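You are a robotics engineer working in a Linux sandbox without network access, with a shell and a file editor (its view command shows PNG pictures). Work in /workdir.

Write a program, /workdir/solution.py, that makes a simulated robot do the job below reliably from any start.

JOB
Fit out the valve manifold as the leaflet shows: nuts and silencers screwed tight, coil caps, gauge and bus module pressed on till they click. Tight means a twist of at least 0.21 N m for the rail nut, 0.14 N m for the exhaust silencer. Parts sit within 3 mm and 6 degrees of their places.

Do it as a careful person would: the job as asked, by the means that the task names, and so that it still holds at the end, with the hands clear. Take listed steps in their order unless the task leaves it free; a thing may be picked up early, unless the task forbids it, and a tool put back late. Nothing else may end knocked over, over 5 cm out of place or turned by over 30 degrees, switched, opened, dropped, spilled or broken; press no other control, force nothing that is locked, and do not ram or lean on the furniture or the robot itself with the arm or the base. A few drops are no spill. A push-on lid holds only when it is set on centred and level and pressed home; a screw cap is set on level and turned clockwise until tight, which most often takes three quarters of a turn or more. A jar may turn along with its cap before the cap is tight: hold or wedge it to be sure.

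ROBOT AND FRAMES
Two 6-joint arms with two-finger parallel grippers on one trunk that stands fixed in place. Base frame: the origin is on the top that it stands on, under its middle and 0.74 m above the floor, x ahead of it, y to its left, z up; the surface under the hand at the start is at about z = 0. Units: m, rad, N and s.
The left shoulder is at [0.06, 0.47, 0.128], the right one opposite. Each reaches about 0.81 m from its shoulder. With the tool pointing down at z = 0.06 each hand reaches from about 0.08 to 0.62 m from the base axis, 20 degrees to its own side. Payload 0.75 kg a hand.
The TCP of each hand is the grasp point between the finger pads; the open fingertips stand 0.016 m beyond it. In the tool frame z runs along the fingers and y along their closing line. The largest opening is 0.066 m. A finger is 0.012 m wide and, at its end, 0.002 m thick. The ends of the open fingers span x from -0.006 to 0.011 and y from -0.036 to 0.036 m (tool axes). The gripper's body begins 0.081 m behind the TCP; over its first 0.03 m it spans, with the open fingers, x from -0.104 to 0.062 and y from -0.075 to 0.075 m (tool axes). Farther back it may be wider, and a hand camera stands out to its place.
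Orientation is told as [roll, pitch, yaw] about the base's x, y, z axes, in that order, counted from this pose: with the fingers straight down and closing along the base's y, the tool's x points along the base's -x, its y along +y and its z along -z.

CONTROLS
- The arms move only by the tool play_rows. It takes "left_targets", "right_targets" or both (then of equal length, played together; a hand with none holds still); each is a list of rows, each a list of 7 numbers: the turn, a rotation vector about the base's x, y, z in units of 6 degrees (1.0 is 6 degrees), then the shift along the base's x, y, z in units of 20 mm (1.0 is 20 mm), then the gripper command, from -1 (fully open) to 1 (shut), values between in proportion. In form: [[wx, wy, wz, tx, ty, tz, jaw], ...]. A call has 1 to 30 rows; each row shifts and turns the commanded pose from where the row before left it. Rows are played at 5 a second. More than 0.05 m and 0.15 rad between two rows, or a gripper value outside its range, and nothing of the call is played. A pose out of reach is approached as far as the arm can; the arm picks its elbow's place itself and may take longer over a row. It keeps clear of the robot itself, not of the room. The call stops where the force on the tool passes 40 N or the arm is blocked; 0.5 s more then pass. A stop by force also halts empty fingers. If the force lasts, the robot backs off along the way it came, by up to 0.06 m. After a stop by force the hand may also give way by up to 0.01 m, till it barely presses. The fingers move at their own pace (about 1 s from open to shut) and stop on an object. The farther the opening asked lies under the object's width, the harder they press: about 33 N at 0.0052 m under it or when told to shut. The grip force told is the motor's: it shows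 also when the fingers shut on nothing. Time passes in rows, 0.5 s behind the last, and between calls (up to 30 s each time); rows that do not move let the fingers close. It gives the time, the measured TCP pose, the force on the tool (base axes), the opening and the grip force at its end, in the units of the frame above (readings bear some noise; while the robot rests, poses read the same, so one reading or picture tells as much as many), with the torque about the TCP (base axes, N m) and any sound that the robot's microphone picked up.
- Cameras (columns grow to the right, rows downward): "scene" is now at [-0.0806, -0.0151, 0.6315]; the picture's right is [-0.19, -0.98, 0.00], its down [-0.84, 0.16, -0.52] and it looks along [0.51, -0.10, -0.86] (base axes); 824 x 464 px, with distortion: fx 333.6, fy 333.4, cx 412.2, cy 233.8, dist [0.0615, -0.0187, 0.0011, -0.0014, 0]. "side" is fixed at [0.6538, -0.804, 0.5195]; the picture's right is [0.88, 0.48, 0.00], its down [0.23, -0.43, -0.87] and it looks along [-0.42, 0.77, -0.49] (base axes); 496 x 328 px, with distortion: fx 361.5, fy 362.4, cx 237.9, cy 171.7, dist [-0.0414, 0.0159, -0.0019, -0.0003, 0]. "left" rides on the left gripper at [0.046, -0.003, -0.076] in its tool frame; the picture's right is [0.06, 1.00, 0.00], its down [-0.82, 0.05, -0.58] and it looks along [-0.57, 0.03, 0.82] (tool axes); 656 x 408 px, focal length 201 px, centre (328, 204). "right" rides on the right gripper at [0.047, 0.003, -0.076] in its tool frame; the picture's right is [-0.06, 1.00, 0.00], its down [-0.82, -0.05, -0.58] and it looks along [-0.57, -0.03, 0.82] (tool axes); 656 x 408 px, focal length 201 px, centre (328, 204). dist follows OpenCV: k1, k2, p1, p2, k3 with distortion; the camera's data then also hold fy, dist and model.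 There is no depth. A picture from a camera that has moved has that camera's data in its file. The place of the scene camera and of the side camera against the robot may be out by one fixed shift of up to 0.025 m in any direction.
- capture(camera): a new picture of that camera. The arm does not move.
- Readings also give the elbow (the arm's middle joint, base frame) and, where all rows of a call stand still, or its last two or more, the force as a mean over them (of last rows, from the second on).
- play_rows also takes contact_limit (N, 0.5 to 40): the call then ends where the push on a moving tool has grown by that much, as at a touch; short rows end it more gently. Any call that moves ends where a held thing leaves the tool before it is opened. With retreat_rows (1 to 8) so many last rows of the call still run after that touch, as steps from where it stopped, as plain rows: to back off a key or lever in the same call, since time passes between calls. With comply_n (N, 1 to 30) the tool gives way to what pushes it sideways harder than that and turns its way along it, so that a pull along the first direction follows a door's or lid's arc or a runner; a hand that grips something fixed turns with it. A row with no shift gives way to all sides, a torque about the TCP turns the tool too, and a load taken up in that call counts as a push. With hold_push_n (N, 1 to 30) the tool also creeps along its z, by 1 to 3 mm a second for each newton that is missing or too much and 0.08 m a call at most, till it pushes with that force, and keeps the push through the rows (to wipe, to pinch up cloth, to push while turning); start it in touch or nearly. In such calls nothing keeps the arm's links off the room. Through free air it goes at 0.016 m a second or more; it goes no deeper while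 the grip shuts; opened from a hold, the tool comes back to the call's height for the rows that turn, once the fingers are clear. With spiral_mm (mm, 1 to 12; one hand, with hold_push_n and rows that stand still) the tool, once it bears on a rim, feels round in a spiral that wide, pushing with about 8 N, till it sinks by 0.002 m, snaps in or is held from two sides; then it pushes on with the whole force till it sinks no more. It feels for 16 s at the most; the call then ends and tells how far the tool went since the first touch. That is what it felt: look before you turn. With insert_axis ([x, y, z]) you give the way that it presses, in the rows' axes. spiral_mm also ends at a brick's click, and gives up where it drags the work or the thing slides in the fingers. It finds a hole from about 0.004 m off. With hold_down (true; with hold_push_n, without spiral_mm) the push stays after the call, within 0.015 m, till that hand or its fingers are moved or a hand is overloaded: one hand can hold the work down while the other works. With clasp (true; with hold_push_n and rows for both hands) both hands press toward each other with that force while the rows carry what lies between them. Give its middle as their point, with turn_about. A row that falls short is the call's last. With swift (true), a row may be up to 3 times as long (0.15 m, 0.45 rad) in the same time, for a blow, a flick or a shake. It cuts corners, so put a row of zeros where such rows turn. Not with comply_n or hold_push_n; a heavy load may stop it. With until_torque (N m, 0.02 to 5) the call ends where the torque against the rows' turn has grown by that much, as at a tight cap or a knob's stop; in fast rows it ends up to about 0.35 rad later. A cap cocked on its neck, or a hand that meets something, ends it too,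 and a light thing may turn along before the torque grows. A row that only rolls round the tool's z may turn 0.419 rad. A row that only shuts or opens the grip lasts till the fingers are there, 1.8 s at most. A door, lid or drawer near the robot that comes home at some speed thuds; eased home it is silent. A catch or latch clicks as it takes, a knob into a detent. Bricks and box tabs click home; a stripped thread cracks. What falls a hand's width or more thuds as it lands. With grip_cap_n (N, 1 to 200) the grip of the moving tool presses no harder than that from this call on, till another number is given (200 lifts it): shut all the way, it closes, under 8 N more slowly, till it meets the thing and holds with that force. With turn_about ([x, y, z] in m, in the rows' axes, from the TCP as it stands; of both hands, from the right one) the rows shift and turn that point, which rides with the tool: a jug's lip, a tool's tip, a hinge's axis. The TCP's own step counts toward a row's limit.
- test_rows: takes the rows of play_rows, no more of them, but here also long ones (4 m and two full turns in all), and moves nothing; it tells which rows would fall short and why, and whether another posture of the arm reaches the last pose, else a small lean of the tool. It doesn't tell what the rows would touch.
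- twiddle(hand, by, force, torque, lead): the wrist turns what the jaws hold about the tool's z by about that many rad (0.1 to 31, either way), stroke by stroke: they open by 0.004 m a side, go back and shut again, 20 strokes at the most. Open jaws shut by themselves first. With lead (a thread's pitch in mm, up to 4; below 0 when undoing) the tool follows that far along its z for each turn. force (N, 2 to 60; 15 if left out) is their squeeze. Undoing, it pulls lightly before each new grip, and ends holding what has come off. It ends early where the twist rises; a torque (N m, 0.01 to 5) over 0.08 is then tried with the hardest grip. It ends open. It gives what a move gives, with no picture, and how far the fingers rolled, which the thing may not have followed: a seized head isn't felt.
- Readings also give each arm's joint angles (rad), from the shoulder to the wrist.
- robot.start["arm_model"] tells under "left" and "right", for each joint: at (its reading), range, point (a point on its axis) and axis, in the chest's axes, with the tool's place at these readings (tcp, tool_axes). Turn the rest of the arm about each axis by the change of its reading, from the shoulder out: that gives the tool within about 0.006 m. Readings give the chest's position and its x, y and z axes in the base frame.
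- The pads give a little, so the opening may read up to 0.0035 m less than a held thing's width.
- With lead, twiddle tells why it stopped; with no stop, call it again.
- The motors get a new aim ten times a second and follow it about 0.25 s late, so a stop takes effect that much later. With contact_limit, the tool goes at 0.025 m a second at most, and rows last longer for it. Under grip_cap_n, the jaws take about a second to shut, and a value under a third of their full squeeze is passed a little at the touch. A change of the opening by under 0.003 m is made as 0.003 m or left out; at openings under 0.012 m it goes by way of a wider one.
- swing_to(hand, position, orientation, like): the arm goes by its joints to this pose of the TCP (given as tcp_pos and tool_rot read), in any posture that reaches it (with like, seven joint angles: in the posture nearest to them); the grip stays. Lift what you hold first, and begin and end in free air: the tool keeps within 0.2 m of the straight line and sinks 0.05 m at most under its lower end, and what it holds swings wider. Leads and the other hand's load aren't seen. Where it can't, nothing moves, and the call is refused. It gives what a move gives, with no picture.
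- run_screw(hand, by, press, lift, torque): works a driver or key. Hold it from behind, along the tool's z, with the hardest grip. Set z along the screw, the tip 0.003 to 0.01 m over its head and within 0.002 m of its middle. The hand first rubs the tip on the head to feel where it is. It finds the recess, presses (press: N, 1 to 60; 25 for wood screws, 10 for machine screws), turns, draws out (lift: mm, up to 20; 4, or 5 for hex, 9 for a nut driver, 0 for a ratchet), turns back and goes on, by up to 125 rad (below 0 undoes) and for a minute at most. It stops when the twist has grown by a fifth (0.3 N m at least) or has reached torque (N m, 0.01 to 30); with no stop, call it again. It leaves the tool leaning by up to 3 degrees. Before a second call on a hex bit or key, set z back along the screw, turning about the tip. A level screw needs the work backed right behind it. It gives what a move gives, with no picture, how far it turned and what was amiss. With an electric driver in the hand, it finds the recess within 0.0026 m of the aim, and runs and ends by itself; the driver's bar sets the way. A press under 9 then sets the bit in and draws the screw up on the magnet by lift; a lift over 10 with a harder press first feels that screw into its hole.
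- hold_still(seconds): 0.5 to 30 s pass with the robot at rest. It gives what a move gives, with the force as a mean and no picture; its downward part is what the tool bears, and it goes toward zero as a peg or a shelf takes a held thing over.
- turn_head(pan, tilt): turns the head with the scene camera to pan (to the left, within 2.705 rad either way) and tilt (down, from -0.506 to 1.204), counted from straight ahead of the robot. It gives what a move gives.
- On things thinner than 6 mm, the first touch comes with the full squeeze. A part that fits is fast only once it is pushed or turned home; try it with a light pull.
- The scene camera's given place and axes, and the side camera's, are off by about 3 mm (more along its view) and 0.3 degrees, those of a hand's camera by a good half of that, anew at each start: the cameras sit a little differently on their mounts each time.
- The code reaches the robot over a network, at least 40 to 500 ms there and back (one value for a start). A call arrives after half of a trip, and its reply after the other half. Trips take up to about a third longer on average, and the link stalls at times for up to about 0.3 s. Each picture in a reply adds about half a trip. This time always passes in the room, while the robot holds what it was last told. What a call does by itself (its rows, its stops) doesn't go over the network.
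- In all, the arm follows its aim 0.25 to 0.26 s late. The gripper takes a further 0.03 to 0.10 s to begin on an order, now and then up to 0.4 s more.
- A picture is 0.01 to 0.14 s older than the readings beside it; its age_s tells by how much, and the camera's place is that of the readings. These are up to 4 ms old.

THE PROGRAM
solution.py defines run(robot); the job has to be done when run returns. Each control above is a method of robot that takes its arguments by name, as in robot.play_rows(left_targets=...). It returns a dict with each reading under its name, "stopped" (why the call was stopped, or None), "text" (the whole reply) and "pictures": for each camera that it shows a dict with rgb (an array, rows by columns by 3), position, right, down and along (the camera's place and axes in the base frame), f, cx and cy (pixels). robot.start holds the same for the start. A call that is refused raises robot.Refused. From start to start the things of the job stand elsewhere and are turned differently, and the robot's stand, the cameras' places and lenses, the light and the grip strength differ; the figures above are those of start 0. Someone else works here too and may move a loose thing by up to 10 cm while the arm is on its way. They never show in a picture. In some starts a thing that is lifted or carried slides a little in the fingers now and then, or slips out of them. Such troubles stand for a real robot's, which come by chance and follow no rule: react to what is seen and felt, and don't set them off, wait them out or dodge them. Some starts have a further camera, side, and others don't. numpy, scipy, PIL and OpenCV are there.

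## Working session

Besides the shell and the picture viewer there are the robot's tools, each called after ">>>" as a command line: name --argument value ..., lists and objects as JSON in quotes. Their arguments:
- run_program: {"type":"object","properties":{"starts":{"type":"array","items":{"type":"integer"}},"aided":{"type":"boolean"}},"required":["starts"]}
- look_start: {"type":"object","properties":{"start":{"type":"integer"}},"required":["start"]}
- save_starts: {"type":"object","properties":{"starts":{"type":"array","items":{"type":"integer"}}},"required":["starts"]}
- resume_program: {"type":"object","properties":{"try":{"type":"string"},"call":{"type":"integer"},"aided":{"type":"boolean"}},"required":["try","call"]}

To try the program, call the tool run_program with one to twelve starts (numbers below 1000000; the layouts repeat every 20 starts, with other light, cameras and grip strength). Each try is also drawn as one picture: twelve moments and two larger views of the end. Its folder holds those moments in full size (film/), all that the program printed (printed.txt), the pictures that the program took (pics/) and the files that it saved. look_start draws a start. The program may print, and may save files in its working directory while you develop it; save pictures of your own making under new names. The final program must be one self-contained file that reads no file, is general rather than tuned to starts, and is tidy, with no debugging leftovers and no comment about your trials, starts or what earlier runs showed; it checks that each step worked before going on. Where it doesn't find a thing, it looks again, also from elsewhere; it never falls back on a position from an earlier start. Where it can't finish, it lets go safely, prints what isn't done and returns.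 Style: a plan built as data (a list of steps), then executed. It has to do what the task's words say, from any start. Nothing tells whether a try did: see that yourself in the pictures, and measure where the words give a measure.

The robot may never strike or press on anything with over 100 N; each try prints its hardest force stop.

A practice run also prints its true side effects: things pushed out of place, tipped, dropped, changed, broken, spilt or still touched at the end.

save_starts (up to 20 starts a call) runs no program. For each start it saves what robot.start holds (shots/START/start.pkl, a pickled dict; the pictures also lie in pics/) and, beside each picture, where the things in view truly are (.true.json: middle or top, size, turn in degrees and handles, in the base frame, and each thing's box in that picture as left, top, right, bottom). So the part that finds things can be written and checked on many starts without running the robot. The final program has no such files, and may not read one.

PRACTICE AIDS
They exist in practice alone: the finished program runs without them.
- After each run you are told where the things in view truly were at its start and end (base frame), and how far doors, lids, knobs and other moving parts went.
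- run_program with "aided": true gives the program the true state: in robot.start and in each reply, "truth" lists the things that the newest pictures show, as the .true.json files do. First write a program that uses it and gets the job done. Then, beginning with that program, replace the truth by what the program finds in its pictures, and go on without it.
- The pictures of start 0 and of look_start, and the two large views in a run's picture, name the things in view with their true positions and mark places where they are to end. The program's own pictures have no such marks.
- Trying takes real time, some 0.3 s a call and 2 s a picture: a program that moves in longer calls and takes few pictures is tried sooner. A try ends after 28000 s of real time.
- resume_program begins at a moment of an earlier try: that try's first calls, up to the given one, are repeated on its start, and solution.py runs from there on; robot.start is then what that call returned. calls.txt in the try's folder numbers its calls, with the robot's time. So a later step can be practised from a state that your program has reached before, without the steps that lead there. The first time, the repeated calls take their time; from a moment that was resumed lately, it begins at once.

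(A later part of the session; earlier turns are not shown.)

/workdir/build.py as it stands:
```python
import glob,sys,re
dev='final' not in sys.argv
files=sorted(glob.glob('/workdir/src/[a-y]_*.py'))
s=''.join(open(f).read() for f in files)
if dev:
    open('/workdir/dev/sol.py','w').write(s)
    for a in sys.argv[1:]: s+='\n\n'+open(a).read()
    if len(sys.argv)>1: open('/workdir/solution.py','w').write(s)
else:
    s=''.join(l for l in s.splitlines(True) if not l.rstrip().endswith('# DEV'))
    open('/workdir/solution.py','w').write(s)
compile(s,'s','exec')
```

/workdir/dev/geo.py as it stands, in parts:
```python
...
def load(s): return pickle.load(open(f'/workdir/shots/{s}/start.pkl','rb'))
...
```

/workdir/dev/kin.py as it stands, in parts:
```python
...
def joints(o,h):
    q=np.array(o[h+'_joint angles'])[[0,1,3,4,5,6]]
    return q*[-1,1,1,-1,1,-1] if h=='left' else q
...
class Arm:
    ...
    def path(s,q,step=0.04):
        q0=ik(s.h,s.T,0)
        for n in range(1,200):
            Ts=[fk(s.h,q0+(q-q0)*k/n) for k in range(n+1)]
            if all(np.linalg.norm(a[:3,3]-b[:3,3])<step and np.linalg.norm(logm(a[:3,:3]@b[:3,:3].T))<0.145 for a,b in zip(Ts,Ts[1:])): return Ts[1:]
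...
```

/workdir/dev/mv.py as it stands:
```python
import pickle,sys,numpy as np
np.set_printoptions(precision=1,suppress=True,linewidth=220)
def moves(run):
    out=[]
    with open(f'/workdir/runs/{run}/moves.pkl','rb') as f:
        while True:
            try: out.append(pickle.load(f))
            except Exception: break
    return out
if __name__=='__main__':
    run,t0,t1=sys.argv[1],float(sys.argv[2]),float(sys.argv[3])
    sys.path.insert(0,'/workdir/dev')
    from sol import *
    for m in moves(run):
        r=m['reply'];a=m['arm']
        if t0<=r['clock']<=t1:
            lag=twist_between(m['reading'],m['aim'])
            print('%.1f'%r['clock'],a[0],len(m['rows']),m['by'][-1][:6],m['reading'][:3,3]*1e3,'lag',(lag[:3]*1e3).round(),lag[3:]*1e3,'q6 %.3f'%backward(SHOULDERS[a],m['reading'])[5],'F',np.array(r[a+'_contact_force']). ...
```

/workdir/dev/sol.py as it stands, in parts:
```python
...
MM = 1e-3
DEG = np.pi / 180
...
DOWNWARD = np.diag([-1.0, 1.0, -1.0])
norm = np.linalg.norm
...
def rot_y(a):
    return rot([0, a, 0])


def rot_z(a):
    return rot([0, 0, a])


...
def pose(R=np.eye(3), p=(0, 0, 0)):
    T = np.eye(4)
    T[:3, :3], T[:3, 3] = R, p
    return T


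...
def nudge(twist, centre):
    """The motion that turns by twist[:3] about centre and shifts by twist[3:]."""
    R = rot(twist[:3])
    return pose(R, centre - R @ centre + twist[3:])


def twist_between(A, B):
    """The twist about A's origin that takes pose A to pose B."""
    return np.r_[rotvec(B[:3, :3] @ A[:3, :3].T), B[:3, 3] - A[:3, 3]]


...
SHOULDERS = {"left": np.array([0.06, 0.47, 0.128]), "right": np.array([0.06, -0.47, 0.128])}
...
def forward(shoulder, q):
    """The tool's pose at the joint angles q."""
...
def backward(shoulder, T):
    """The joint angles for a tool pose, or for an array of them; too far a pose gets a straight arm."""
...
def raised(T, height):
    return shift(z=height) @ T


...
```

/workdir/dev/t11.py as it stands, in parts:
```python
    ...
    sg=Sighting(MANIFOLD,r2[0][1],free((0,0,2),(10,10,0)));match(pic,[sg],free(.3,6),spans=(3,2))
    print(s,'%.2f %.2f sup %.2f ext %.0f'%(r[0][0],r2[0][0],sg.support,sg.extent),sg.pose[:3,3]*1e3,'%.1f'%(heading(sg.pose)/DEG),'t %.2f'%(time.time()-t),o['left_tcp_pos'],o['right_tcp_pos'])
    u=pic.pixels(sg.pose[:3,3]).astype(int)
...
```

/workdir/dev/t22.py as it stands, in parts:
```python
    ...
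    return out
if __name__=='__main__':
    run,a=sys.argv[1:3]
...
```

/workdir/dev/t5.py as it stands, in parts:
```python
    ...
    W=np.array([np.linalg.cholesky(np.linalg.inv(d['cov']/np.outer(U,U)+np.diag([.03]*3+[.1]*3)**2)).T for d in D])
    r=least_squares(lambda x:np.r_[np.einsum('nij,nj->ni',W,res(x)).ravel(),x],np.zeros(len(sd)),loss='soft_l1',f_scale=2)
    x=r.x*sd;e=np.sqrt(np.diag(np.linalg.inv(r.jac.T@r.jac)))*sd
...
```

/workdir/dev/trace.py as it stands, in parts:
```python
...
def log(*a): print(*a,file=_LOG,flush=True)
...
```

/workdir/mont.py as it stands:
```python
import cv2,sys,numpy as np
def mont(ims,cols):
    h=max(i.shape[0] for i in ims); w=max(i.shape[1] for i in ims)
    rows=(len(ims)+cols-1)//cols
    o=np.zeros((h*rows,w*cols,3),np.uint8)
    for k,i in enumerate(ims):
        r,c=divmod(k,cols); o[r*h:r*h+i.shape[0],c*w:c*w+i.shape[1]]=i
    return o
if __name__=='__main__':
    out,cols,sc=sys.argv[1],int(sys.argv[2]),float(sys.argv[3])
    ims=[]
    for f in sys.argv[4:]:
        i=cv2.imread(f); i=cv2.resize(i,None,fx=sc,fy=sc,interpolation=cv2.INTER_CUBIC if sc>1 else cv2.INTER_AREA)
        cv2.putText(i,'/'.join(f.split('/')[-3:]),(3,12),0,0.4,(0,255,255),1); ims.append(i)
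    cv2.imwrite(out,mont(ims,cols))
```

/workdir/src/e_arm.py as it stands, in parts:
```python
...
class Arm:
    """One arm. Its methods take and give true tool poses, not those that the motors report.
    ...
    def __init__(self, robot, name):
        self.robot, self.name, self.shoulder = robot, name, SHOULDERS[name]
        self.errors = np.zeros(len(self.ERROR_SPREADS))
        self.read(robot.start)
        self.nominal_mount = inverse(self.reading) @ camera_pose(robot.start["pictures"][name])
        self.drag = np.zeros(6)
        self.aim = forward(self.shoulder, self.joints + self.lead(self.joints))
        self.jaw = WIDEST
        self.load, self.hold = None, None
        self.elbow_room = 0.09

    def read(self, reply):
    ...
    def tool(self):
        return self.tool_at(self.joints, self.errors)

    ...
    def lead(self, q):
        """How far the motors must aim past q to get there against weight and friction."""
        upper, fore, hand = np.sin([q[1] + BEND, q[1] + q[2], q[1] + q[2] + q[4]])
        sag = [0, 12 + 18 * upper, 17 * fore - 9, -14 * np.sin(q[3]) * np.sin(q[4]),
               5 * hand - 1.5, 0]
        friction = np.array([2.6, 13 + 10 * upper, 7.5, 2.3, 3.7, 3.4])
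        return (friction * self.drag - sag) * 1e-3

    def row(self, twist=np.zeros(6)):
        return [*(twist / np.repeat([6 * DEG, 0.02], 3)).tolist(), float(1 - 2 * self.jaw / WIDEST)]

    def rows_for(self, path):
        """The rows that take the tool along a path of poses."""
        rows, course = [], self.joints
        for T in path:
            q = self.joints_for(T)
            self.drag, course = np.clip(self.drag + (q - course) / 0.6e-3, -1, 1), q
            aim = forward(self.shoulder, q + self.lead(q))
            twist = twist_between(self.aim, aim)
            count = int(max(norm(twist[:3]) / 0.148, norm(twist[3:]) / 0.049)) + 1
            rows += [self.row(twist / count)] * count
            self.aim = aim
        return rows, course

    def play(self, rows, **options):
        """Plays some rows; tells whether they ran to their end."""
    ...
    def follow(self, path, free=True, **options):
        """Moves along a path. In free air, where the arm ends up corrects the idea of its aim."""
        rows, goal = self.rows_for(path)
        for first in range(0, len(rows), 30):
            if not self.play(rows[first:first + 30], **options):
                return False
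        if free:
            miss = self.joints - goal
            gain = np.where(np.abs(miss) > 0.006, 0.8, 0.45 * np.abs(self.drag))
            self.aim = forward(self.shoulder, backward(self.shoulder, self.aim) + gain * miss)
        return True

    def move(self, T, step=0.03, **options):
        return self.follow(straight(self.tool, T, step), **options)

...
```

```bash
cd /workdir/dev && cat > t24.py <<'EOF'
from vt import *
np.set_printoptions(precision=2)
sh=SHOULDERS['left']
for s in(65,72):
    D=pickle.load(open(f'../runs/012_start{s}/d.pkl','rb'))
    v=D['step1'];print(v[5][1],v[5][3])
    for k,v in list(D.items())[:6]:
        J=np.array([np.array(x[3])[[0,1,3,4,5,6]]*[-1,1,1,-1,1,-1] for x in v]);Q=np.array([x[1] for x in v]);C=np.array([x[2] for x in v])
        sg=np.sign((J*Q).sum(0));J=J*sg
        W=np.array([twist_between(forward(sh,j),forward(sh,q)) for j,q in zip(J,Q)])*1e3
        print(k,sg,'J-Q mean',(J-Q).mean(0)*1e3,'dsd cmd-J',np.diff(C-J,axis=0)[4:].std(0)*1e3,'cart Q-J',W.mean(0),W.std(0))
EOF
python t24.py
```

```text
[-0.73  0.17  1.51  0.07  1.43 -0.72] [0.726, 0.169, 0.0, 1.508, -0.066, 1.428, 0.724]
zero [1. 1. 1. 0. 1. 1.] J-Q mean [ 0.44  0.04 -0.35 -0.79  0.71  1.26] dsd cmd-J [0.39 0.57 0.57 0.   0.39 0.  ] cart Q-J [ 0.29 -0.85  0.75  0.04 -0.05 -0.09] [0.65 1.15 0.99 0.29 0.15 0.31]
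still [1. 1. 1. 0. 1. 1.] J-Q mean [ 0.46  0.48  0.11 -0.82  0.97  0.46] dsd cmd-J [0.  0.5 0.  0.  0.  0. ] cart Q-J [-0.52 -1.68 -0.08  0.12 -0.14  0.21] [0.82 0.4  0.01 0.09 0.04 0.23]
step1 [1. 1. 1. 1. 1. 1.] J-Q mean [ 0.12  0.14 -0.41 -0.34  0.86  1.16] dsd cmd-J [2.11 2.42 3.31 4.51 3.79 3.91] cart Q-J [-0.25 -0.7   0.88  0.06 -0.05 -0.05] [0.84 1.1  1.04 0.15 0.19 0.26]
step-1 [1. 1. 1. 1. 1. 1.] J-Q mean [ 0.5   0.07 -0.32 -0.78  0.41  1.17] dsd cmd-J [1.72 2.19 3.24 2.89 4.11 4.77] cart Q-J [ 0.4  -0.67  0.5  -0.03 -0.06 -0.05] [1.07 0.86 0.91 0.2  0.33 0.25]
step31 [1. 1. 1. 1. 1. 1.] J-Q mean [-0.21  0.51 -0.73 -0.4   1.    0.73] dsd cmd-J [2.21 1.85 3.5  4.   5.5  3.98] cart Q-J [-0.32 -0.89  0.81  0.11  0.13  0.01] [1.13 1.03 1.02 0.24 0.24 0.34]
step3-1 [1. 1. 1. 1. 1. 1.] J-Q mean [ 0.07  0.22 -0.65 -0.46  0.58  0.98] dsd cmd-J [1.65 3.26 4.47 3.57 2.07 3.96] cart Q-J [ 0.13 -0.45  0.81  0.    0.07 -0.1 ] [0.59 0.81 0.82 0.22 0.29 0.33]
[-0.73  0.17  1.51  0.06  1.43 -0.73] [0.73, 0.168, 0.0, 1.51, -0.061, 1.428, 0.735]
zero [1. 1. 1. 1. 1. 1.] J-Q mean [ 0.61  0.6  -0.78 -0.42  0.88  0.65] dsd cmd-J [0.   0.43 0.54 0.   0.2  0.  ] cart Q-J [-0.19 -0.78  0.   -0.14 -0.08 -0.01] [0.74 0.69 0.88 0.18 0.25 0.24]
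still [1. 1. 1. 1. 1. 1.] J-Q mean [-0.74  0.89  0.05  0.16  1.54  0.94] dsd cmd-J [0.  0.5 0.5 0.  0.  0. ] cart Q-J [-1.86 -1.64  1.69  0.36 -0.01  0.35] [1.38 0.74 0.   0.2  0.11 0.34]
step1 [1. 1. 1. 1. 1. 1.] J-Q mean [ 0.07  0.7  -0.42 -0.56  1.04  1.01] dsd cmd-J [2.25 1.76 2.25 4.67 2.81 4.7 ] cart Q-J [-0.53 -1.37  0.8   0.11  0.02  0.19] [0.8  1.07 1.01 0.23 0.28 0.32]
step-1 [1. 1. 1. 1. 1. 1.] J-Q mean [ 0.18  0.22 -0.83 -0.48  0.97  1.15] dsd cmd-J [1.49 1.62 2.56 3.93 3.08 3.89] cart Q-J [ 0.   -0.62  0.82  0.    0.02 -0.14] [0.74 0.95 0.99 0.18 0.27 0.21]
step31 [1. 1. 1. 1. 1. 1.] J-Q mean [-0.01  0.35 -0.74 -0.21  0.56  1.54] dsd cmd-J [1.76 3.52 5.71 3.02 5.73 5.31] cart Q-J [-0.12 -0.31  1.44 -0.03  0.08 -0.06] [0.78 0.96 1.13 0.17 0.22 0.37]
step3-1 [1. 1. 1. 1. 1. 1.] J-Q mean [ 0.62  0.14 -0.44 -1.02  0.97  0.88] dsd cmd-J [1.75 3.12 3.77 2.38 5.26 3.94] cart Q-J [ 0.23 -1.2   0.03  0.03 -0.12 -0.04] [0.88 0.84 0.93 0.25 0.22 0.34]
```

```bash
cd /workdir/dev && cat > t25.py <<'EOF'
from vt import *
from mv import moves
def rpy(R):
    R=R@DOWNWARD.T; return np.array([np.arctan2(R[2,1],R[2,2]),-np.arcsin(R[2,0]),np.arctan2(R[1,0],R[0,0])])
for s in(65,72):
    M=moves(f'012_start{s}');C=pose(DOWNWARD);X=[];Y=[]
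    for m in M:
        for r in np.array(m['rows'])[:,:6]*np.repeat([6*DEG,.02],3): C=nudge(r,C[:3,3])@C
        X.append(np.r_[rpy(C[:3,:3]),C[:3,3]]);Y.append(np.r_[m['reply']['left_tool_rot'],m['reply']['left_tcp_pos']])
    X=np.array(X)[31:].reshape(10,16,6)[:,4:]*1e3;Y=np.array(Y)[31:].reshape(10,16,6)[:,4:]*1e3
    E=Y-X;E-=E.mean(1,keepdims=True);globals()['E%d'%s]=E
    X=X.reshape(-1,6);E=E.reshape(-1,6)
    for j in range(6):
        ps=np.geomspace(1,30,6000) if j<3 else np.geomspace(.2,3,6000)
        a=np.abs((np.exp(2j*np.pi*X[:,j]/ps[:,None])*E[:,j]).mean(1))*2**.5/E[:,j].std()
        print(s,j,'period %.3f corr %.2f'%(ps[a.argmax()],a.max()),E[:,j].std())
print([np.corrcoef(E65[...,j].ravel(),E72[...,j].ravel())[0,1].round(2) for j in range(6)])
print(E65[0,:,0],E65[2,:,0],E72[0,:,0],sep='\n')
EOF
python t25.py
```

```text
65 0 period 1.074 corr 0.39 2.587292930248911
65 1 period 4.823 corr 0.45 2.718763659482049
65 2 period 1.841 corr 0.38 2.7784325795276907
65 3 period 1.463 corr 0.36 0.4762718085968156
65 4 period 0.525 corr 0.48 0.5007615897443286
65 5 period 1.907 corr 0.74 1.1242390993605589
72 0 period 2.083 corr 0.42 2.3271325747459564
72 1 period 14.478 corr 0.51 3.0108262043633625
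72 2 period 1.032 corr 0.31 2.456213413070169
72 3 period 2.842 corr 0.43 0.38303021047398234
72 4 period 0.567 corr 0.47 0.39297594541389796
72 5 period 1.908 corr 0.73 1.004363629844039
[np.float64(0.22), np.float64(0.42), np.float64(0.04), np.float64(0.12), np.float64(0.31), np.float64(0.9)]
[ 1.9  2.7  1.2  4.3  2.1  0.5 -2.4 -6.7  2.7 -0.3 -4.7 -1.5]
[ 3.7  1.5  2.   0.1 -1.1 -3.7  3.4  0.1 -3.6  2.4 -4.  -0.7]
[ 1.3  0.2 -3.3  2.9  0.8 -1.7  2.5 -1.7  1.7 -2.2 -1.5  0.8]
```

```bash
cd /workdir/dev
cat > t26.py <<'EOF'
from vt import *
from scipy.optimize import minimize
sol.trace=lambda *a:0
sh=SHOULDERS['left']
def jac(q): return np.array([twist_between(forward(sh,q),forward(sh,q+d))/1e-5 for d in np.eye(6)*1e-5]).T
N=1500;rs=np.random.RandomState(0)
J=np.array([jac(backward(sh,pose(rot_z(rs.uniform(-2,2))@DOWNWARD@rot_y(rs.choice([0,0,.3,-.3])),[rs.uniform(.2,.38),rs.uniform(.05,.25),.07]))) for k in range(30)])[np.arange(N)%30]
Ji=np.linalg.inv(J);mv=lambda A,x:np.einsum('nij,nj->ni',A,x)
F0=np.array([2.6,18,7.5,3.5,4.8,3.2])
def sim(p,stages,final=(2,5),verbose=False,old=False):
    decay,scale,gp,gr,keep,fs,g0=p
    rs=np.random.RandomState(1)
    f=F0*(1+.2*rs.randn(N,6)).clip(.4); bias=mv(Ji,rs.randn(N,6)*[5,5,3,.7,.7,2]); F=F0*[fs,1,1,fs,1,fs]
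    S=dict(q=mv(Ji,np.tile([0,0,0,0,0,90.],(N,1))),drag=np.sign(rs.randn(N,6)),b=np.zeros((N,6)))
    def go(z,n,xy,g=None,first=False):
        x0=mv(J,S['q']);x1=np.zeros((N,6));x1[:,5]=z;x1[:,3:5]=xy;x1[:,:3]=keep*x0[:,:3];course=S['q']
        for k in range(n):
            q=mv(Ji,x0+(x1-x0)*(k+1)/n)
            S['drag']=np.clip(S['drag']*decay+(q-course)/scale,-1,1);course=q
            c=q+F*S['drag']-S['b']+bias+mv(Ji,rs.randn(N,6)*[2.5,2.5,2.5,.3,.3,.3])
            S['q']=np.clip(S['q'],c-f,c+f);S['q']+=(c-S['q'])*.2/28
        S['q']+=(c-S['q'])*.8/28
        miss=mv(J,S['q']-q)
        if old: m=S['q']-q;S['b']+=np.where(abs(m)>6,.8,.45*abs(S['drag']))*m
        else: S['b']+=mv(Ji,miss*(g0 if first else np.repeat([gr,gp],3)))
        return mv(J,S['q'])
    go(stages[0]+8,2,rs.randn(N,2)*1.2,first=True)
    for z in stages:
        x=go(z,1,0)
        if verbose: print('  ',z,x.std(0))
    x=go(stages[-1]-final[1],final[0],0)
    if verbose: print('   final',x.std(0),'p95',np.percentile(norm(x[:,3:5],axis=1),[50,95,99]))
    return np.sqrt((x[:,3:5]**2).mean()+(x[:,:3]**2).mean()*.05**2)
if __name__=='__main__':
    sim([1,.6,0,0,0,1,0],[12,12,12],(5,12),True,True)
    sim([1,.6,0,0,0,1,0],[12,8,4],(1,4),True,True)
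    for st,fi in(([12,8,4],(1,4)),([12,8,4],(3,4)),([10,8,6,4,2],(1,2)),([4,4,4,4],(1,4))):
        r=minimize(sim,[.6,1.5,.5,.4,.2,1,.8],args=(st,fi),method='Nelder-Mead',options=dict(maxfev=300));print(st,fi,r.x,r.fun);sim(r.x,st,fi,True)
EOF
export OMP_NUM_THREADS=1 OPENBLAS_NUM_THREADS=1; time python t26.py
```

```text
   12 [3.85 3.57 3.47 0.63 0.63 1.13]
   12 [4.62 3.76 3.19 0.61 0.67 1.71]
   12 [4.45 3.63 3.11 0.6  0.68 1.72]
   final [4.04 3.46 3.38 0.67 0.66 1.22] p95 [0.73 1.72 2.22]
   12 [3.85 3.57 3.47 0.63 0.63 1.13]
   8 [3.63 3.19 3.27 0.55 0.56 1.06]
   4 [3.42 3.01 3.21 0.5  0.53 0.94]
   final [3.44 2.96 3.03 0.49 0.52 0.91] p95 [0.52 1.29 1.87]
[12, 8, 4] (1, 4) [0.37 2.06 0.29 0.31 0.2  0.87 0.89] 0.3893928603776783
   12 [3.66 3.34 3.15 0.54 0.54 0.77]
   8 [3.07 2.74 2.91 0.42 0.44 0.55]
   4 [2.8 2.5 2.7 0.4 0.4 0.5]
   final [2.76 2.38 2.58 0.37 0.36 0.44] p95 [0.41 0.94 1.25]
[12, 8, 4] (3, 4) [0.39 1.43 0.36 0.48 0.27 0.7  0.95] 0.4276259450463074
   12 [3.72 3.42 3.13 0.55 0.55 0.77]
   8 [3.02 2.72 2.88 0.44 0.45 0.54]
   4 [2.78 2.47 2.7  0.41 0.41 0.48]
   final [2.64 2.32 2.72 0.4  0.4  0.63] p95 [0.46 1.04 1.32]
[10, 8, 6, 4, 2] (1, 2) [0.61 1.93 0.25 0.3  0.24 0.87 0.9 ] 0.38936367994880555
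   10 [3.73 3.42 3.14 0.55 0.54 0.75]
   8 [3.16 2.8  2.92 0.46 0.48 0.69]
   6 [2.96 2.54 2.7  0.44 0.47 0.67]
   4 [2.77 2.35 2.54 0.4  0.42 0.61]
   2 [2.7  2.27 2.49 0.39 0.4  0.64]
   final [2.53 2.21 2.5  0.36 0.38 0.57] p95 [0.4  0.94 1.21]
[4, 4, 4, 4] (1, 4) [0.27 1.96 0.18 0.38 0.25 1.01 1.09] 0.4225826483809754
   4 [3.61 3.25 3.32 0.61 0.61 0.87]
   4 [3.5  2.86 2.92 0.54 0.62 1.3 ]
   4 [2.7  2.34 2.58 0.48 0.54 0.81]
   4 [2.68 2.18 2.34 0.43 0.51 0.9 ]
   final [2.98 2.42 2.6  0.39 0.41 0.6 ] p95 [0.44 1.02 1.32]
real	0m10.107s
user	0m9.177s
sys	0m0.510s
```

```bash
cd /workdir && grep -h "contact_limit" runs/010*/log.txt | grep stopped | head -3; grep -h "spiral_mm" runs/01[01]*/log.txt | sed 's/.*touch//' | sed 's/\[[^]]*\]//' | sort | uniq -c | sort -rn | cut -c1-330; grep -h "left the tool" runs/0*/log.txt | head -7 | cut -c1-250; grep -h -A3 "spiral_mm" runs/011_start79/log.txt | cut -c1-120 | head -0; python dev/mv.py 011_start79 92 104
```

```text
99.7 l  n4 contact_limit=12 tool [265.7 189.9  56.6] F [-0.  1. -9.] Mz 0.00 op 51.2/33 stopped in row 4 (left hand): the force on the tool changed by as much as was asked; the commanded pose now lies on the row's line, as far along as the tool got
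124.0 l  n4 contact_limit=12 tool [265.4 155.5  54.8] F [-3.  3. -6.] Mz 0.01 op 51.2/33 stopped in row 4 (left hand): the force on the tool changed by as much as was asked; the commanded pose now lies on the row's line, as far along as the tool got
240.0 l  n11 contact_limit=12 tool [253.1 104.5 105.4] F [ 2. -4. -4.] Mz -0.03 op 17.2/32 stopped in row 8 (left hand): the force on the tool changed by as much as was asked; the commanded pose now lies on the row's line, as far along as the tool got
     10 :  stopped in row 2 (left hand): it sank and bears again, or is held from two sides; the commanded pose is now the measured one
      6 : 
      5 :  stopped in row 2 (right hand): it sank and bears again, or is held from two sides; the commanded pose is now the measured one
      4 :  heard: snap stopped in row 2 (left hand): it sank and bears again, or is held from two sides; the commanded pose is now the measured one
      2 :  stopped in row 2 (left hand): the force on the tool passed its limit at 40 N (the readings are from after the stop); the commanded pose is now the measured one
      2 :  heard: snap stopped in row 2 (right hand): it sank and bears again, or is held from two sides; the commanded pose is now the measured one
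      1 :  stopped in row 2 (right hand): the force on the tool passed its limit at 40 N (the readings are from after the stop); the commanded pose is now the measured one
98.8 l  n22 tool [311.  211.3 136.9] F [ 0. -2.  1.] Mz 0.03 op 0.0/17 stopped in row 7 (left hand): the held thing left the tool; the commanded pose is now the measured one
106.1 r  n9 tool [381.4 -91.8 143.8] F [16. 20.  4.] Mz -0.02 op 0.0/24 stopped in row 6 (right hand): the held thing left the tool; the commanded pose is now the measured one
472.0 r n12 until_torque=0.15 [ 252.8 -119.7  102.4] F [1. 2. 0.] Mz -0.06 op 0.0/24 stopped in row 1 (right hand): the held thing left the tool; the commanded pose is now the measured one
542.4 r n12 until_torque=0.15 [ 252.3 -119.5  102.4] F [ 1.  0. -0.] Mz -0.05 op 0.0/24 stopped in row 3 (right hand): the held thing left the tool; the commanded pose is now the measured one
212.1 l n30 [ 99.1 106.3 153.9] F [ 0. -2.  1.] Mz -0.01 op 0.0/26 stopped in row 17 (left hand): the held thing left the tool; the commanded pose is now the measured one
584.0 r n1 [ 207.7 -131.8   99.3] F [1. 2. 2.] Mz 0.02 op 0.0/23 stopped in row 1 (right hand): the held thing left the tool; the commanded pose is now the measured one
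687.0 r n12 until_torque=0.15 [ 210.1 -128.8   98.5] F [0. 1. 1.] Mz -0.02 op 0.0/22 stopped in row 3 (right hand): the held thing left the tool; the commanded pose is now the measured one
99.7 l 2 push [224.4  90.1  52.4] lag [ 9. -9.  4.] [ 0.5 -0.5 -4.2] q6 2.119 F [-1.  3. -1.] M [-33. -10.  -1.] op 19.4 stopped in row 2 (le
100.8 l 1 follow [224.4  90.1  52.4] lag [-5.  3.  1.] [0.6 0.1 1. ] q6 2.118 F [ 2. -6.  1.] M [37.  6.  2.] op 19.4 
101.7 l 1 set_ja [224.7  88.4  52.5] lag [ 3.  4. -1.] [0.3 1.8 0.9] q6 2.117 F [ 1. -6. -0.] M [-20.  -3.   8.] op 27.4 
103.1 l 4 follow [227.   86.4 104.1] lag [-28. -16.   7.] [ 0.7 -1.6 13.4] q6 2.103 F [-0.  1. -9.] M [-30.  -6.  -1.] op 27.4 
```

```bash
cd /workdir && python - <<'EOF'
import re
p='src/e_arm.py';s=open(p).read()
s=s.replace('''        self.drag = np.zeros(6)
        self.aim = forward(self.shoulder, self.joints + self.lead(self.joints))
''','''        self.drag, self.trim = np.zeros(6), np.zeros(6)
        self.aim = forward(self.shoulder, self.joints + self.lead(self.joints))
''')
s=s.replace('''        friction = np.array([2.6, 13 + 10 * upper, 7.5, 2.3, 3.7, 3.4])
        return (friction * self.drag - sag) * 1e-3
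''','''        friction = np.array([2.3, 13.5 + 10 * upper, 7.5, 3.0, 4.5, 3.0])
        return (friction * self.drag - sag) * 1e-3 + self.trim
''')
s=s.replace("np.clip(self.drag + (q - course) / 0.6e-3, -1, 1), q","np.clip(0.4 * self.drag + (q - course) / 2e-3, -1, 1), q")
s=s.replace('''        """Moves along a path. In free air, where the arm ends up corrects the idea of its aim."""''','''        """Moves along a path. In free air, the arm learns from where it ends up."""''')
s=s.replace('''            miss = self.joints - goal
            gain = np.where(np.abs(miss) > 0.006, 0.8, 0.45 * np.abs(self.drag))
            self.aim = forward(self.shoulder, backward(self.shoulder, self.aim) + gain * miss)
''','''            miss = twist_between(self.tool, path[-1]) / [0.012, 0.012, 0.02, 1.8 * MM, 1.8 * MM, 4 * MM]
            self.trim += (0.85 if len(rows) > 3 or norm(miss) > 1 else 0.35) * (goal - self.joints)
''')
open(p,'w').write(s)
EOF
cat > dev/ex6.py <<'EOF'
def run(robot):
    arm=Arm(robot,'right'); sh=arm.shoulder; arm.jaw=0
    KP=np.array([43,265,227,10.4,37,10.4])
    def jac(q): return np.array([twist_between(forward(sh,q),forward(sh,q+d)) for d in np.eye(6)*1e-5])/1e-5
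    def rec(t):
        arm.play([arm.row()]*4); R=rot_z(arm.joints[0]); F=np.array(arm.reply['right_mean force'])
        log('   #',t,'e',(backward(sh,arm.aim)-arm.joints)*1e3,'F',F@R,'M',np.array(arm.reply['right_ft_torque'])@R,'moved',twist_between(T0,arm.reading)[:3]@R*1e3,twist_between(T0,arm.reading)[3:]@R*1e3)
    for r,pitch in((.36,0),(.52,0),(.52,30)):
        T=pose(rot_y(-pitch*DEG)@DOWNWARD,[.06+r,-.47,.05]); arm.move(raised(T,.05)); arm.move(T,.01)
        z=.05
        while z>0 and arm.tool[2,3]-z<.003:
            z-=.003; T[2,3]=z; arm.follow([T.copy()],free=z>.035)
        T0=arm.reading; c0=backward(sh,arm.aim); A0=arm.aim; rec('touch r=%.2f p=%d'%(r,pitch)); J=jac(arm.joints); log('   # J',J[:,5]*1e3,J[:,3]*1e3)
        def to(aim):
            rows=[arm.row(twist_between(arm.aim,aim)/2)]*2; arm.aim=aim; arm.play(rows)
        for F in(6,12,18,24,12,0):
            to(forward(sh,c0-J[:,5]*F/KP)); rec('F%d'%F)
        for d in(4,8,12,0):
            to(raised(A0,-d*MM)); rec('d%d'%d)
        for F in(10,20):
            arm.play([arm.row()]*8,hold_push_n=F,insert_axis=[0,0,-1]); rec('hp%d'%F)
        for d in(4,8,12,16):
            to(raised(A0,d*MM)); rec('up%d'%d)
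        arm.move(raised(T,.08))
EOF
python build.py dev/trace.py dev/ex6.py
```

```text
(no output)
```

>>> run_program --starts '[65]' --aided true

```text
start 65: the program ran to its end; ended at 178 s after 148 calls; force stops 2, the hardest at 42 N; side effects: none; picture: runs/013_start65/film.png
truly, at the start (base frame, m): blue valve middle [0.34, 0.506, 0.019], turned 72.0 degrees; green valve middle [0.447, 0.319, 0.019], turned -45.0 degrees; blue valve middle [0.328, 0.57, 0.019], turned -154.0 degrees; blanking plate middle [0.446, 0.212, 0.017], turned 44.0 degrees; green valve middle [0.152, 0.157, 0.019], turned -60.0 degrees; blue valve middle [0.161, 0.296, 0.019], turned 98.0 degrees; clamp rail middle [0.448, 0.021, 0.006], turned -94.0 degrees; coil cap middle [0.247, -0.182, 0.013], turned -108.0 degrees; coil cap middle [0.396, -0.204, 0.013], turned -10.0 degrees; coil cap middle [0.16, -0.215, 0.013], turned 96.0 degrees; coil cap middle [0.219, -0.258, 0.013], turned 39.0 degrees; coil cap middle [0.28, -0.223, 0.013], turned -9.0 degrees; rail nut middle [0.427, 0.384, 0.008], turned -77.0 degrees; rail nut middle [0.362, 0.435, 0.008], turned 79.0 degrees; exhaust silencer middle [0.124, 0.004, 0.024], turned 136.0 degrees; exhaust silencer middle [0.385, -0.069, 0.024], turned 145.0 degrees
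truly, at the end (base frame, m): blue valve middle [0.34, 0.506, 0.019], turned 72.0 degrees; green valve middle [0.447, 0.319, 0.019], turned -45.0 degrees; blue valve middle [0.328, 0.57, 0.019], turned -154.0 degrees; blanking plate middle [0.446, 0.212, 0.017], turned 44.0 degrees; green valve middle [0.152, 0.157, 0.019], turned -60.0 degrees; blue valve middle [0.161, 0.296, 0.019], turned 98.0 degrees; clamp rail middle [0.448, 0.021, 0.006], turned -94.0 degrees; coil cap middle [0.247, -0.182, 0.013], turned -108.0 degrees; coil cap middle [0.396, -0.204, 0.013], turned -10.0 degrees; coil cap middle [0.16, -0.215, 0.013], turned 96.0 degrees; coil cap middle [0.219, -0.258, 0.013], turned 39.0 degrees; coil cap middle [0.28, -0.223, 0.013], turned -9.0 degrees; rail nut middle [0.427, 0.384, 0.008], turned -77.0 degrees; rail nut middle [0.362, 0.435, 0.008], turned 79.0 degrees; exhaust silencer middle [0.124, 0.004, 0.024], turned 136.0 degrees; exhaust silencer middle [0.385, -0.069, 0.024], turned 145.0 degrees
```

```bash
cd /workdir && grep -E "#|stopped" runs/013_start65/log.txt | sed 's/  */ /g; s/\[ /[/g; s/ \]/]/g' | cut -c1-200
```

```text
 # touch r=0.36 p=0 e [-4. 3.6 4.3 6.4 -11.7 -11.8] F [-1.8 -1.2 22.1] M [0.1 0.7 -0.1] moved [0. -2. 0.] [0. 0. -0.1]
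 # J [0. -359.7 -232.5 0. -0.4 0.] [0.1 -111.7 -389.8 0. -199.7 0.]
 # F6 e [-4.3 14.7 6. 6.4 -5. -12.1] F [1.6 -1. 30.1] M [0.1 0.8 -0.1] moved [0. -7. 0.] [-0.1 0.1 -0.1]
 # F12 e [-4.3 23. 12.3 6.4 -5.3 -12.1] F [-3. 0.2 33.6] M [0. 0.4 0.] moved [0. -7. 0.] [-0.1 0.1 0.]
 # F18 e [-4.3 31.7 17.1 6.4 -3.4 -12.1] F [3. 0.3 39.] M [0.1 0.6 -0.1] moved [0. -8. 0.] [-0.2 0.1 -0.1]
26.2 r n2 [419.6 -469.4 16.2] F [1. 1. -1.] Mz -0.07 op 0.0/0 stopped in row 2 (right hand): the force on the tool passed its limit at 42 N (the readings are from after the stop); the commanded pose i
 # F24 e [-0. 0.5 -0.3 0. -0.2 -0.] F [0.4 0.7 -0.6] M [0.1 -0.1 -0.1] moved [2. -10. 0.] [-0.2 0.7 -0.1]
 # F12 e [-4.3 24.6 9.3 3.8 -0.9 -10.4] F [1.7 2.4 12.6] M [0. 0.1 0.] moved [2. -10. 0.] [-0.2 0.5 -0.1]
 # F0 e [-1.5 7.2 -0.8 1.2 -3.1 -7.9] F [-7. 1.4 0.4] M [0.1 -0.4 -0.1] moved [4. -9. -2.] [0.1 -0.1 0.]
 # d4 e [-1.8 15.8 2.8 2.6 -15.3 -11.2] F [-5.7 0.9 9.7] M [-0. 0.2 -0.1] moved [3. -9. -4.] [0.1 -0.2 -0.1]
 # d8 e [-1.8 24.9 5.5 2.7 -26.1 -11.3] F [-5.8 1.1 21.2] M [-0.1 0.7 -0.] moved [3. -10. -4.] [0.1 -0.2 -0.2]
 # d12 e [-1.8 35. 6.8 2.7 -35.5 -11.4] F [-7.7 1.1 32.1] M [-0. 0.9 -0.] moved [3. -12. -4.] [0. -0.2 -0.3]
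 # d0 e [-1.6 7.2 -0.3 2.5 -3.5 -9.8] F [-11.8 0.6 0.2] M [0. -0.4 -0.1] moved [3. -9. -3.] [0.2 -0.3 0.1]
 # hp10 e [-1.3 6.3 -0.2 2.5 -2.7 -9.5] F [-7. -0.1 9.2] M [0. -0.2 -0.1] moved [3. -9. -3.] [0.3 -0.4 -0.2]
 # hp20 e [-0.7 7.8 -2.7 1.2 1.1 -7.] F [-8.4 -0. 23.2] M [0. 0.6 -0.] moved [4. -12. -2.] [0.3 -0.4 -0.2]
 # up4 e [-1. -0.8 -6.6 1.1 13.7 -7.2] F [-9.8 1.3 15.7] M [-0.1 -0. 0.] moved [4. -12. -2.] [0.3 -0.3 -0.2]
 # up8 e [-0.7 -10. -9. 1.1 23.4 -6.9] F [-8.9 0.8 4.9] M [-0. -0.4 -0.1] moved [4. -10. -2.] [0.3 -0.4 -0.1]
 # up12 e [-0.1 -18.2 -12.7 1. 28.1 2.8] F [-3.3 0.8 -0.4] M [-0. -0.1 0.] moved [4. -3. 7.] [-1. -0.6 0.1]
 # up16 e [-0.2 -26.5 -15.7 2.4 31.4 1.9] F [-4.9 0. -5.2] M [-0. -0.4 0.] moved [3. 5. 7.] [-2.3 -0.8 0.4]
 # touch r=0.52 p=0 e [1.7 2.8 -5.1 -2.8 13.2 -3.4] F [-0.7 0.3 14.4] M [-0.1 0.5 0.] moved [0. -0. -2.] [0. 0. -0.1]
 # J [0. -520. -281.8 0.4 -0.4 0.] [0.1 -111.9 -303.7 0.3 -199.7 0.]
 # F6 e [0.2 15.6 0.4 1.2 15.2 -2.5] F [8.2 0.1 21.9] M [-0. 0.7 0.] moved [-4. -1. 2.] [-0.1 0. -0.1]
 # F12 e [0.2 27.5 8. 1. 15. -2.5] F [-2.8 -0.6 23.2] M [0.1 0.2 -0.] moved [-4. -1. 2.] [-0.1 0. 0.]
 # F18 e [0.2 41.3 11.4 0.8 19.1 -2.5] F [14.7 -0.7 32.3] M [0.1 0.6 -0.] moved [-4. -3. 2.] [-0.3 0. -0.1]
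84.8 r n2 [579.9 -470. 15.9] F [4. 0. 2.] Mz -0.02 op 0.0/0 stopped in row 2 (right hand): the force on the tool passed its limit at 40 N (the readings are from after the stop); the commanded pose is 
 # F24 e [0.8 0.3 0.2 -2.1 -0.5 1.5] F [4. 0.1 1.7] M [-0. 0.2 0.] moved [-4. -3. 2.] [-0.1 0.1 -0.1]
 # F12 e [0.2 29.6 4. 1. 16.8 -2.5] F [5.3 0.7 7.7] M [-0. -0.3 -0.] moved [-4. -1. 2.] [-0.7 0. 0.]
 # F0 e [0.8 5.6 -9.4 1.4 3.6 -1.9] F [-9.7 0.5 -2.1] M [-0. -0.4 -0.] moved [-4. 11. 2.] [-2.9 -0.3 0.2]
 # d4 e [0.6 10.4 -3.6 1.4 -5. -2.] F [-4.8 0.2 2.7] M [0. 0.4 0.] moved [-4. 9. 2.] [-2.3 -0.2 0.3]
 # d8 e [1.1 15.9 -0.3 1.4 -3.8 -1.5] F [-1.6 0.1 5.6] M [-0. 0.2 0.] moved [-4. -1. 2.] [-0.4 -0.5 0.1]
 # d12 e [1.1 21.4 3.5 1.4 -13.1 -1.5] F [-1.4 0.1 12.] M [-0.1 0.5 -0.] moved [-4. -1. 2.] [-0.4 -0.5 0.]
 # d0 e [0.9 4.8 -7.2 1.4 4.2 -1.7] F [-14.2 0. -1.9] M [0. -0.4 -0.] moved [-4. 9. 2.] [-2.2 -0.4 0.4]
 # hp10 e [0.8 7.4 -13.6 1.4 27.1 -1.9] F [3.1 0.3 13.7] M [-0. 0.5 0.] moved [-4. -10. 2.] [0.7 -0.3 -0.1]
 # hp20 e [0.9 9. -17. 1.4 30.9 -1.7] F [-6.3 0. 24.7] M [-0. 0.7 -0.] moved [-4. -12. 2.] [0.6 -0.4 -0.2]
 # up4 e [0.8 4.3 -22.1 1.4 41.7 -1.9] F [-11.2 0.1 18.2] M [-0. 0.1 -0.] moved [-4. -13. 2.] [0.7 -0.3 -0.1]
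 # up8 e [0.8 -0.8 -26.9 1.4 51.6 -1.9] F [-4.5 0.3 13.8] M [0. 0.1 -0.] moved [-4. -13. 2.] [0.7 -0.3 -0.1]
 # up12 e [0.8 -5.6 -31.8 1.4 61.3 -1.9] F [-9.4 -0.2 7.7] M [0. -0.4 -0.] moved [-4. -13. 2.] [0.7 -0.3 0.]
 # up16 e [0.8 -11.7 -34.3 1.4 66.9 -1.9] F [-12. -0.1 1.6] M [0. -0.4 -0.] moved [-4. -10. 2.] [0.5 -0.3 0.1]
 # touch r=0.52 p=30 e [2. -16.6 -10.8 -12.4 54.5 7.9] F [-2.3 0.7 14.7] M [-0.1 0.5 -0.] moved [-0. -2. 0.] [0. 0. -0.1]
 # J [0. -521.8 -336.4 0.6 -100.8 0.] [-0.6 -114.9 -358.1 0.5 -172.4 0.]
 # F6 e [1.1 -4.1 -3.1 -5.9 72.4 0.8] F [4.1 0.5 18.2] M [-0. 0.3 0.] moved [-1.8 -3. -1.] [-0.1 0. 0.]
 # F12 e [1.1 8.2 5. -6.3 90.1 2.5] F [1.5 -0.2 16.2] M [0.1 -0.9 -0.1] moved [-2.6 -4. 0.5] [-0.1 0. 0.1]
 # F18 e [-0.3 19.9 15.2 4.9 103.1 -5.] F [12.6 -0.8 20.2] M [0.1 -0.8 -0.1] moved [-7.8 -2. 2.5] [-0.2 -0.1 0.2]
 # F24 e [0.9 32. 24.9 -5.3 116.4 3.4] F [15.1 -0. 23.8] M [-0. -1.2 0.] moved [-4.3 0. 2.5] [-0.4 0. 0.3]
 # F12 e [0.4 7.7 7.5 -1.3 84. 1.6] F [0.2 -0.2 19.2] M [0.1 -0.8 -0.1] moved [-6.1 0. 3.5] [-0.3 0. 0.1]
 # F0 e [0.4 -15.8 -12.1 -0.6 55.1 1.6] F [-6.9 1.1 16.8] M [-0.1 0.5 0.1] moved [-6.1 -2. 3.5] [-0.3 0. -0.1]
 # d4 e [0.4 -7.3 -14. -0.6 55.3 1.6] F [-6.7 -0.3 20.2] M [0.1 0.6 -0.] moved [-6.1 -9. 3.5] [0. 0. -0.2]
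 # d8 e [-0.3 -0.2 -11.9 3.4 51.2 -4.5] F [-15.4 1.3 22.7] M [-0.1 0.6 -0.] moved [-6.1 -14. 1.4] [0.8 0.1 -0.2]
 # d12 e [0.1 6.4 -11.1 2.9 52.8 -3.7] F [-14.8 1.5 26.1] M [-0. 0.6 0.] moved [-6.2 -23. 1.4] [2.1 -0.1 -0.3]
 # d0 e [0.1 -18.1 -15.6 3. 77.7 -3.7] F [-6.5 0.8 6.2] M [0. -0.6 -0.] moved [-6.1 -19. 1.4] [2.1 -0.1 -0.1]
 # hp10 e [0.4 -18.7 -14. 2.6 74.7 -3.1] F [-7.3 1. 11.7] M [-0. -0.4 0.] moved [-6.1 -17. 1.4] [2.1 -0.2 -0.2]
 # hp20 e [1.1 -19.7 -17.9 -4.3 90.7 3.9] F [-14.6 1.1 26.5] M [0. 0.5 -0.] moved [-4.4 -28. 2.4] [3.3 -0.1 -0.4]
 # up4 e [1.1 -27.8 -20.4 -4.2 101.2 3.9] F [-14. 0.9 19.7] M [-0. -0.3 -0.] moved [-4.4 -28. 2.4] [3.4 -0.1 -0.4]
 # up8 e [0.8 -35.6 -21.9 -3.8 108.6 3.2] F [-10. 1.1 12.5] M [0. -0.5 -0.] moved [-4.4 -26. 2.4] [3.4 -0. -0.3]
 # up12 e [1.1 -43.5 -21.9 -4.1 111.5 3.7] F [-3.9 0.5 5.5] M [0. -0.6 -0.] moved [-4.4 -21. 2.4] [3.2 -0.1 -0.2]
 # up16 e [-0.1 -50.3 -23.1 3.2 112.4 -0.6] F [1.5 -0.5 3.1] M [0.1 -0.7 -0.] moved [-7.8 -14. 4.4] [2.4 -0. -0.1]
```

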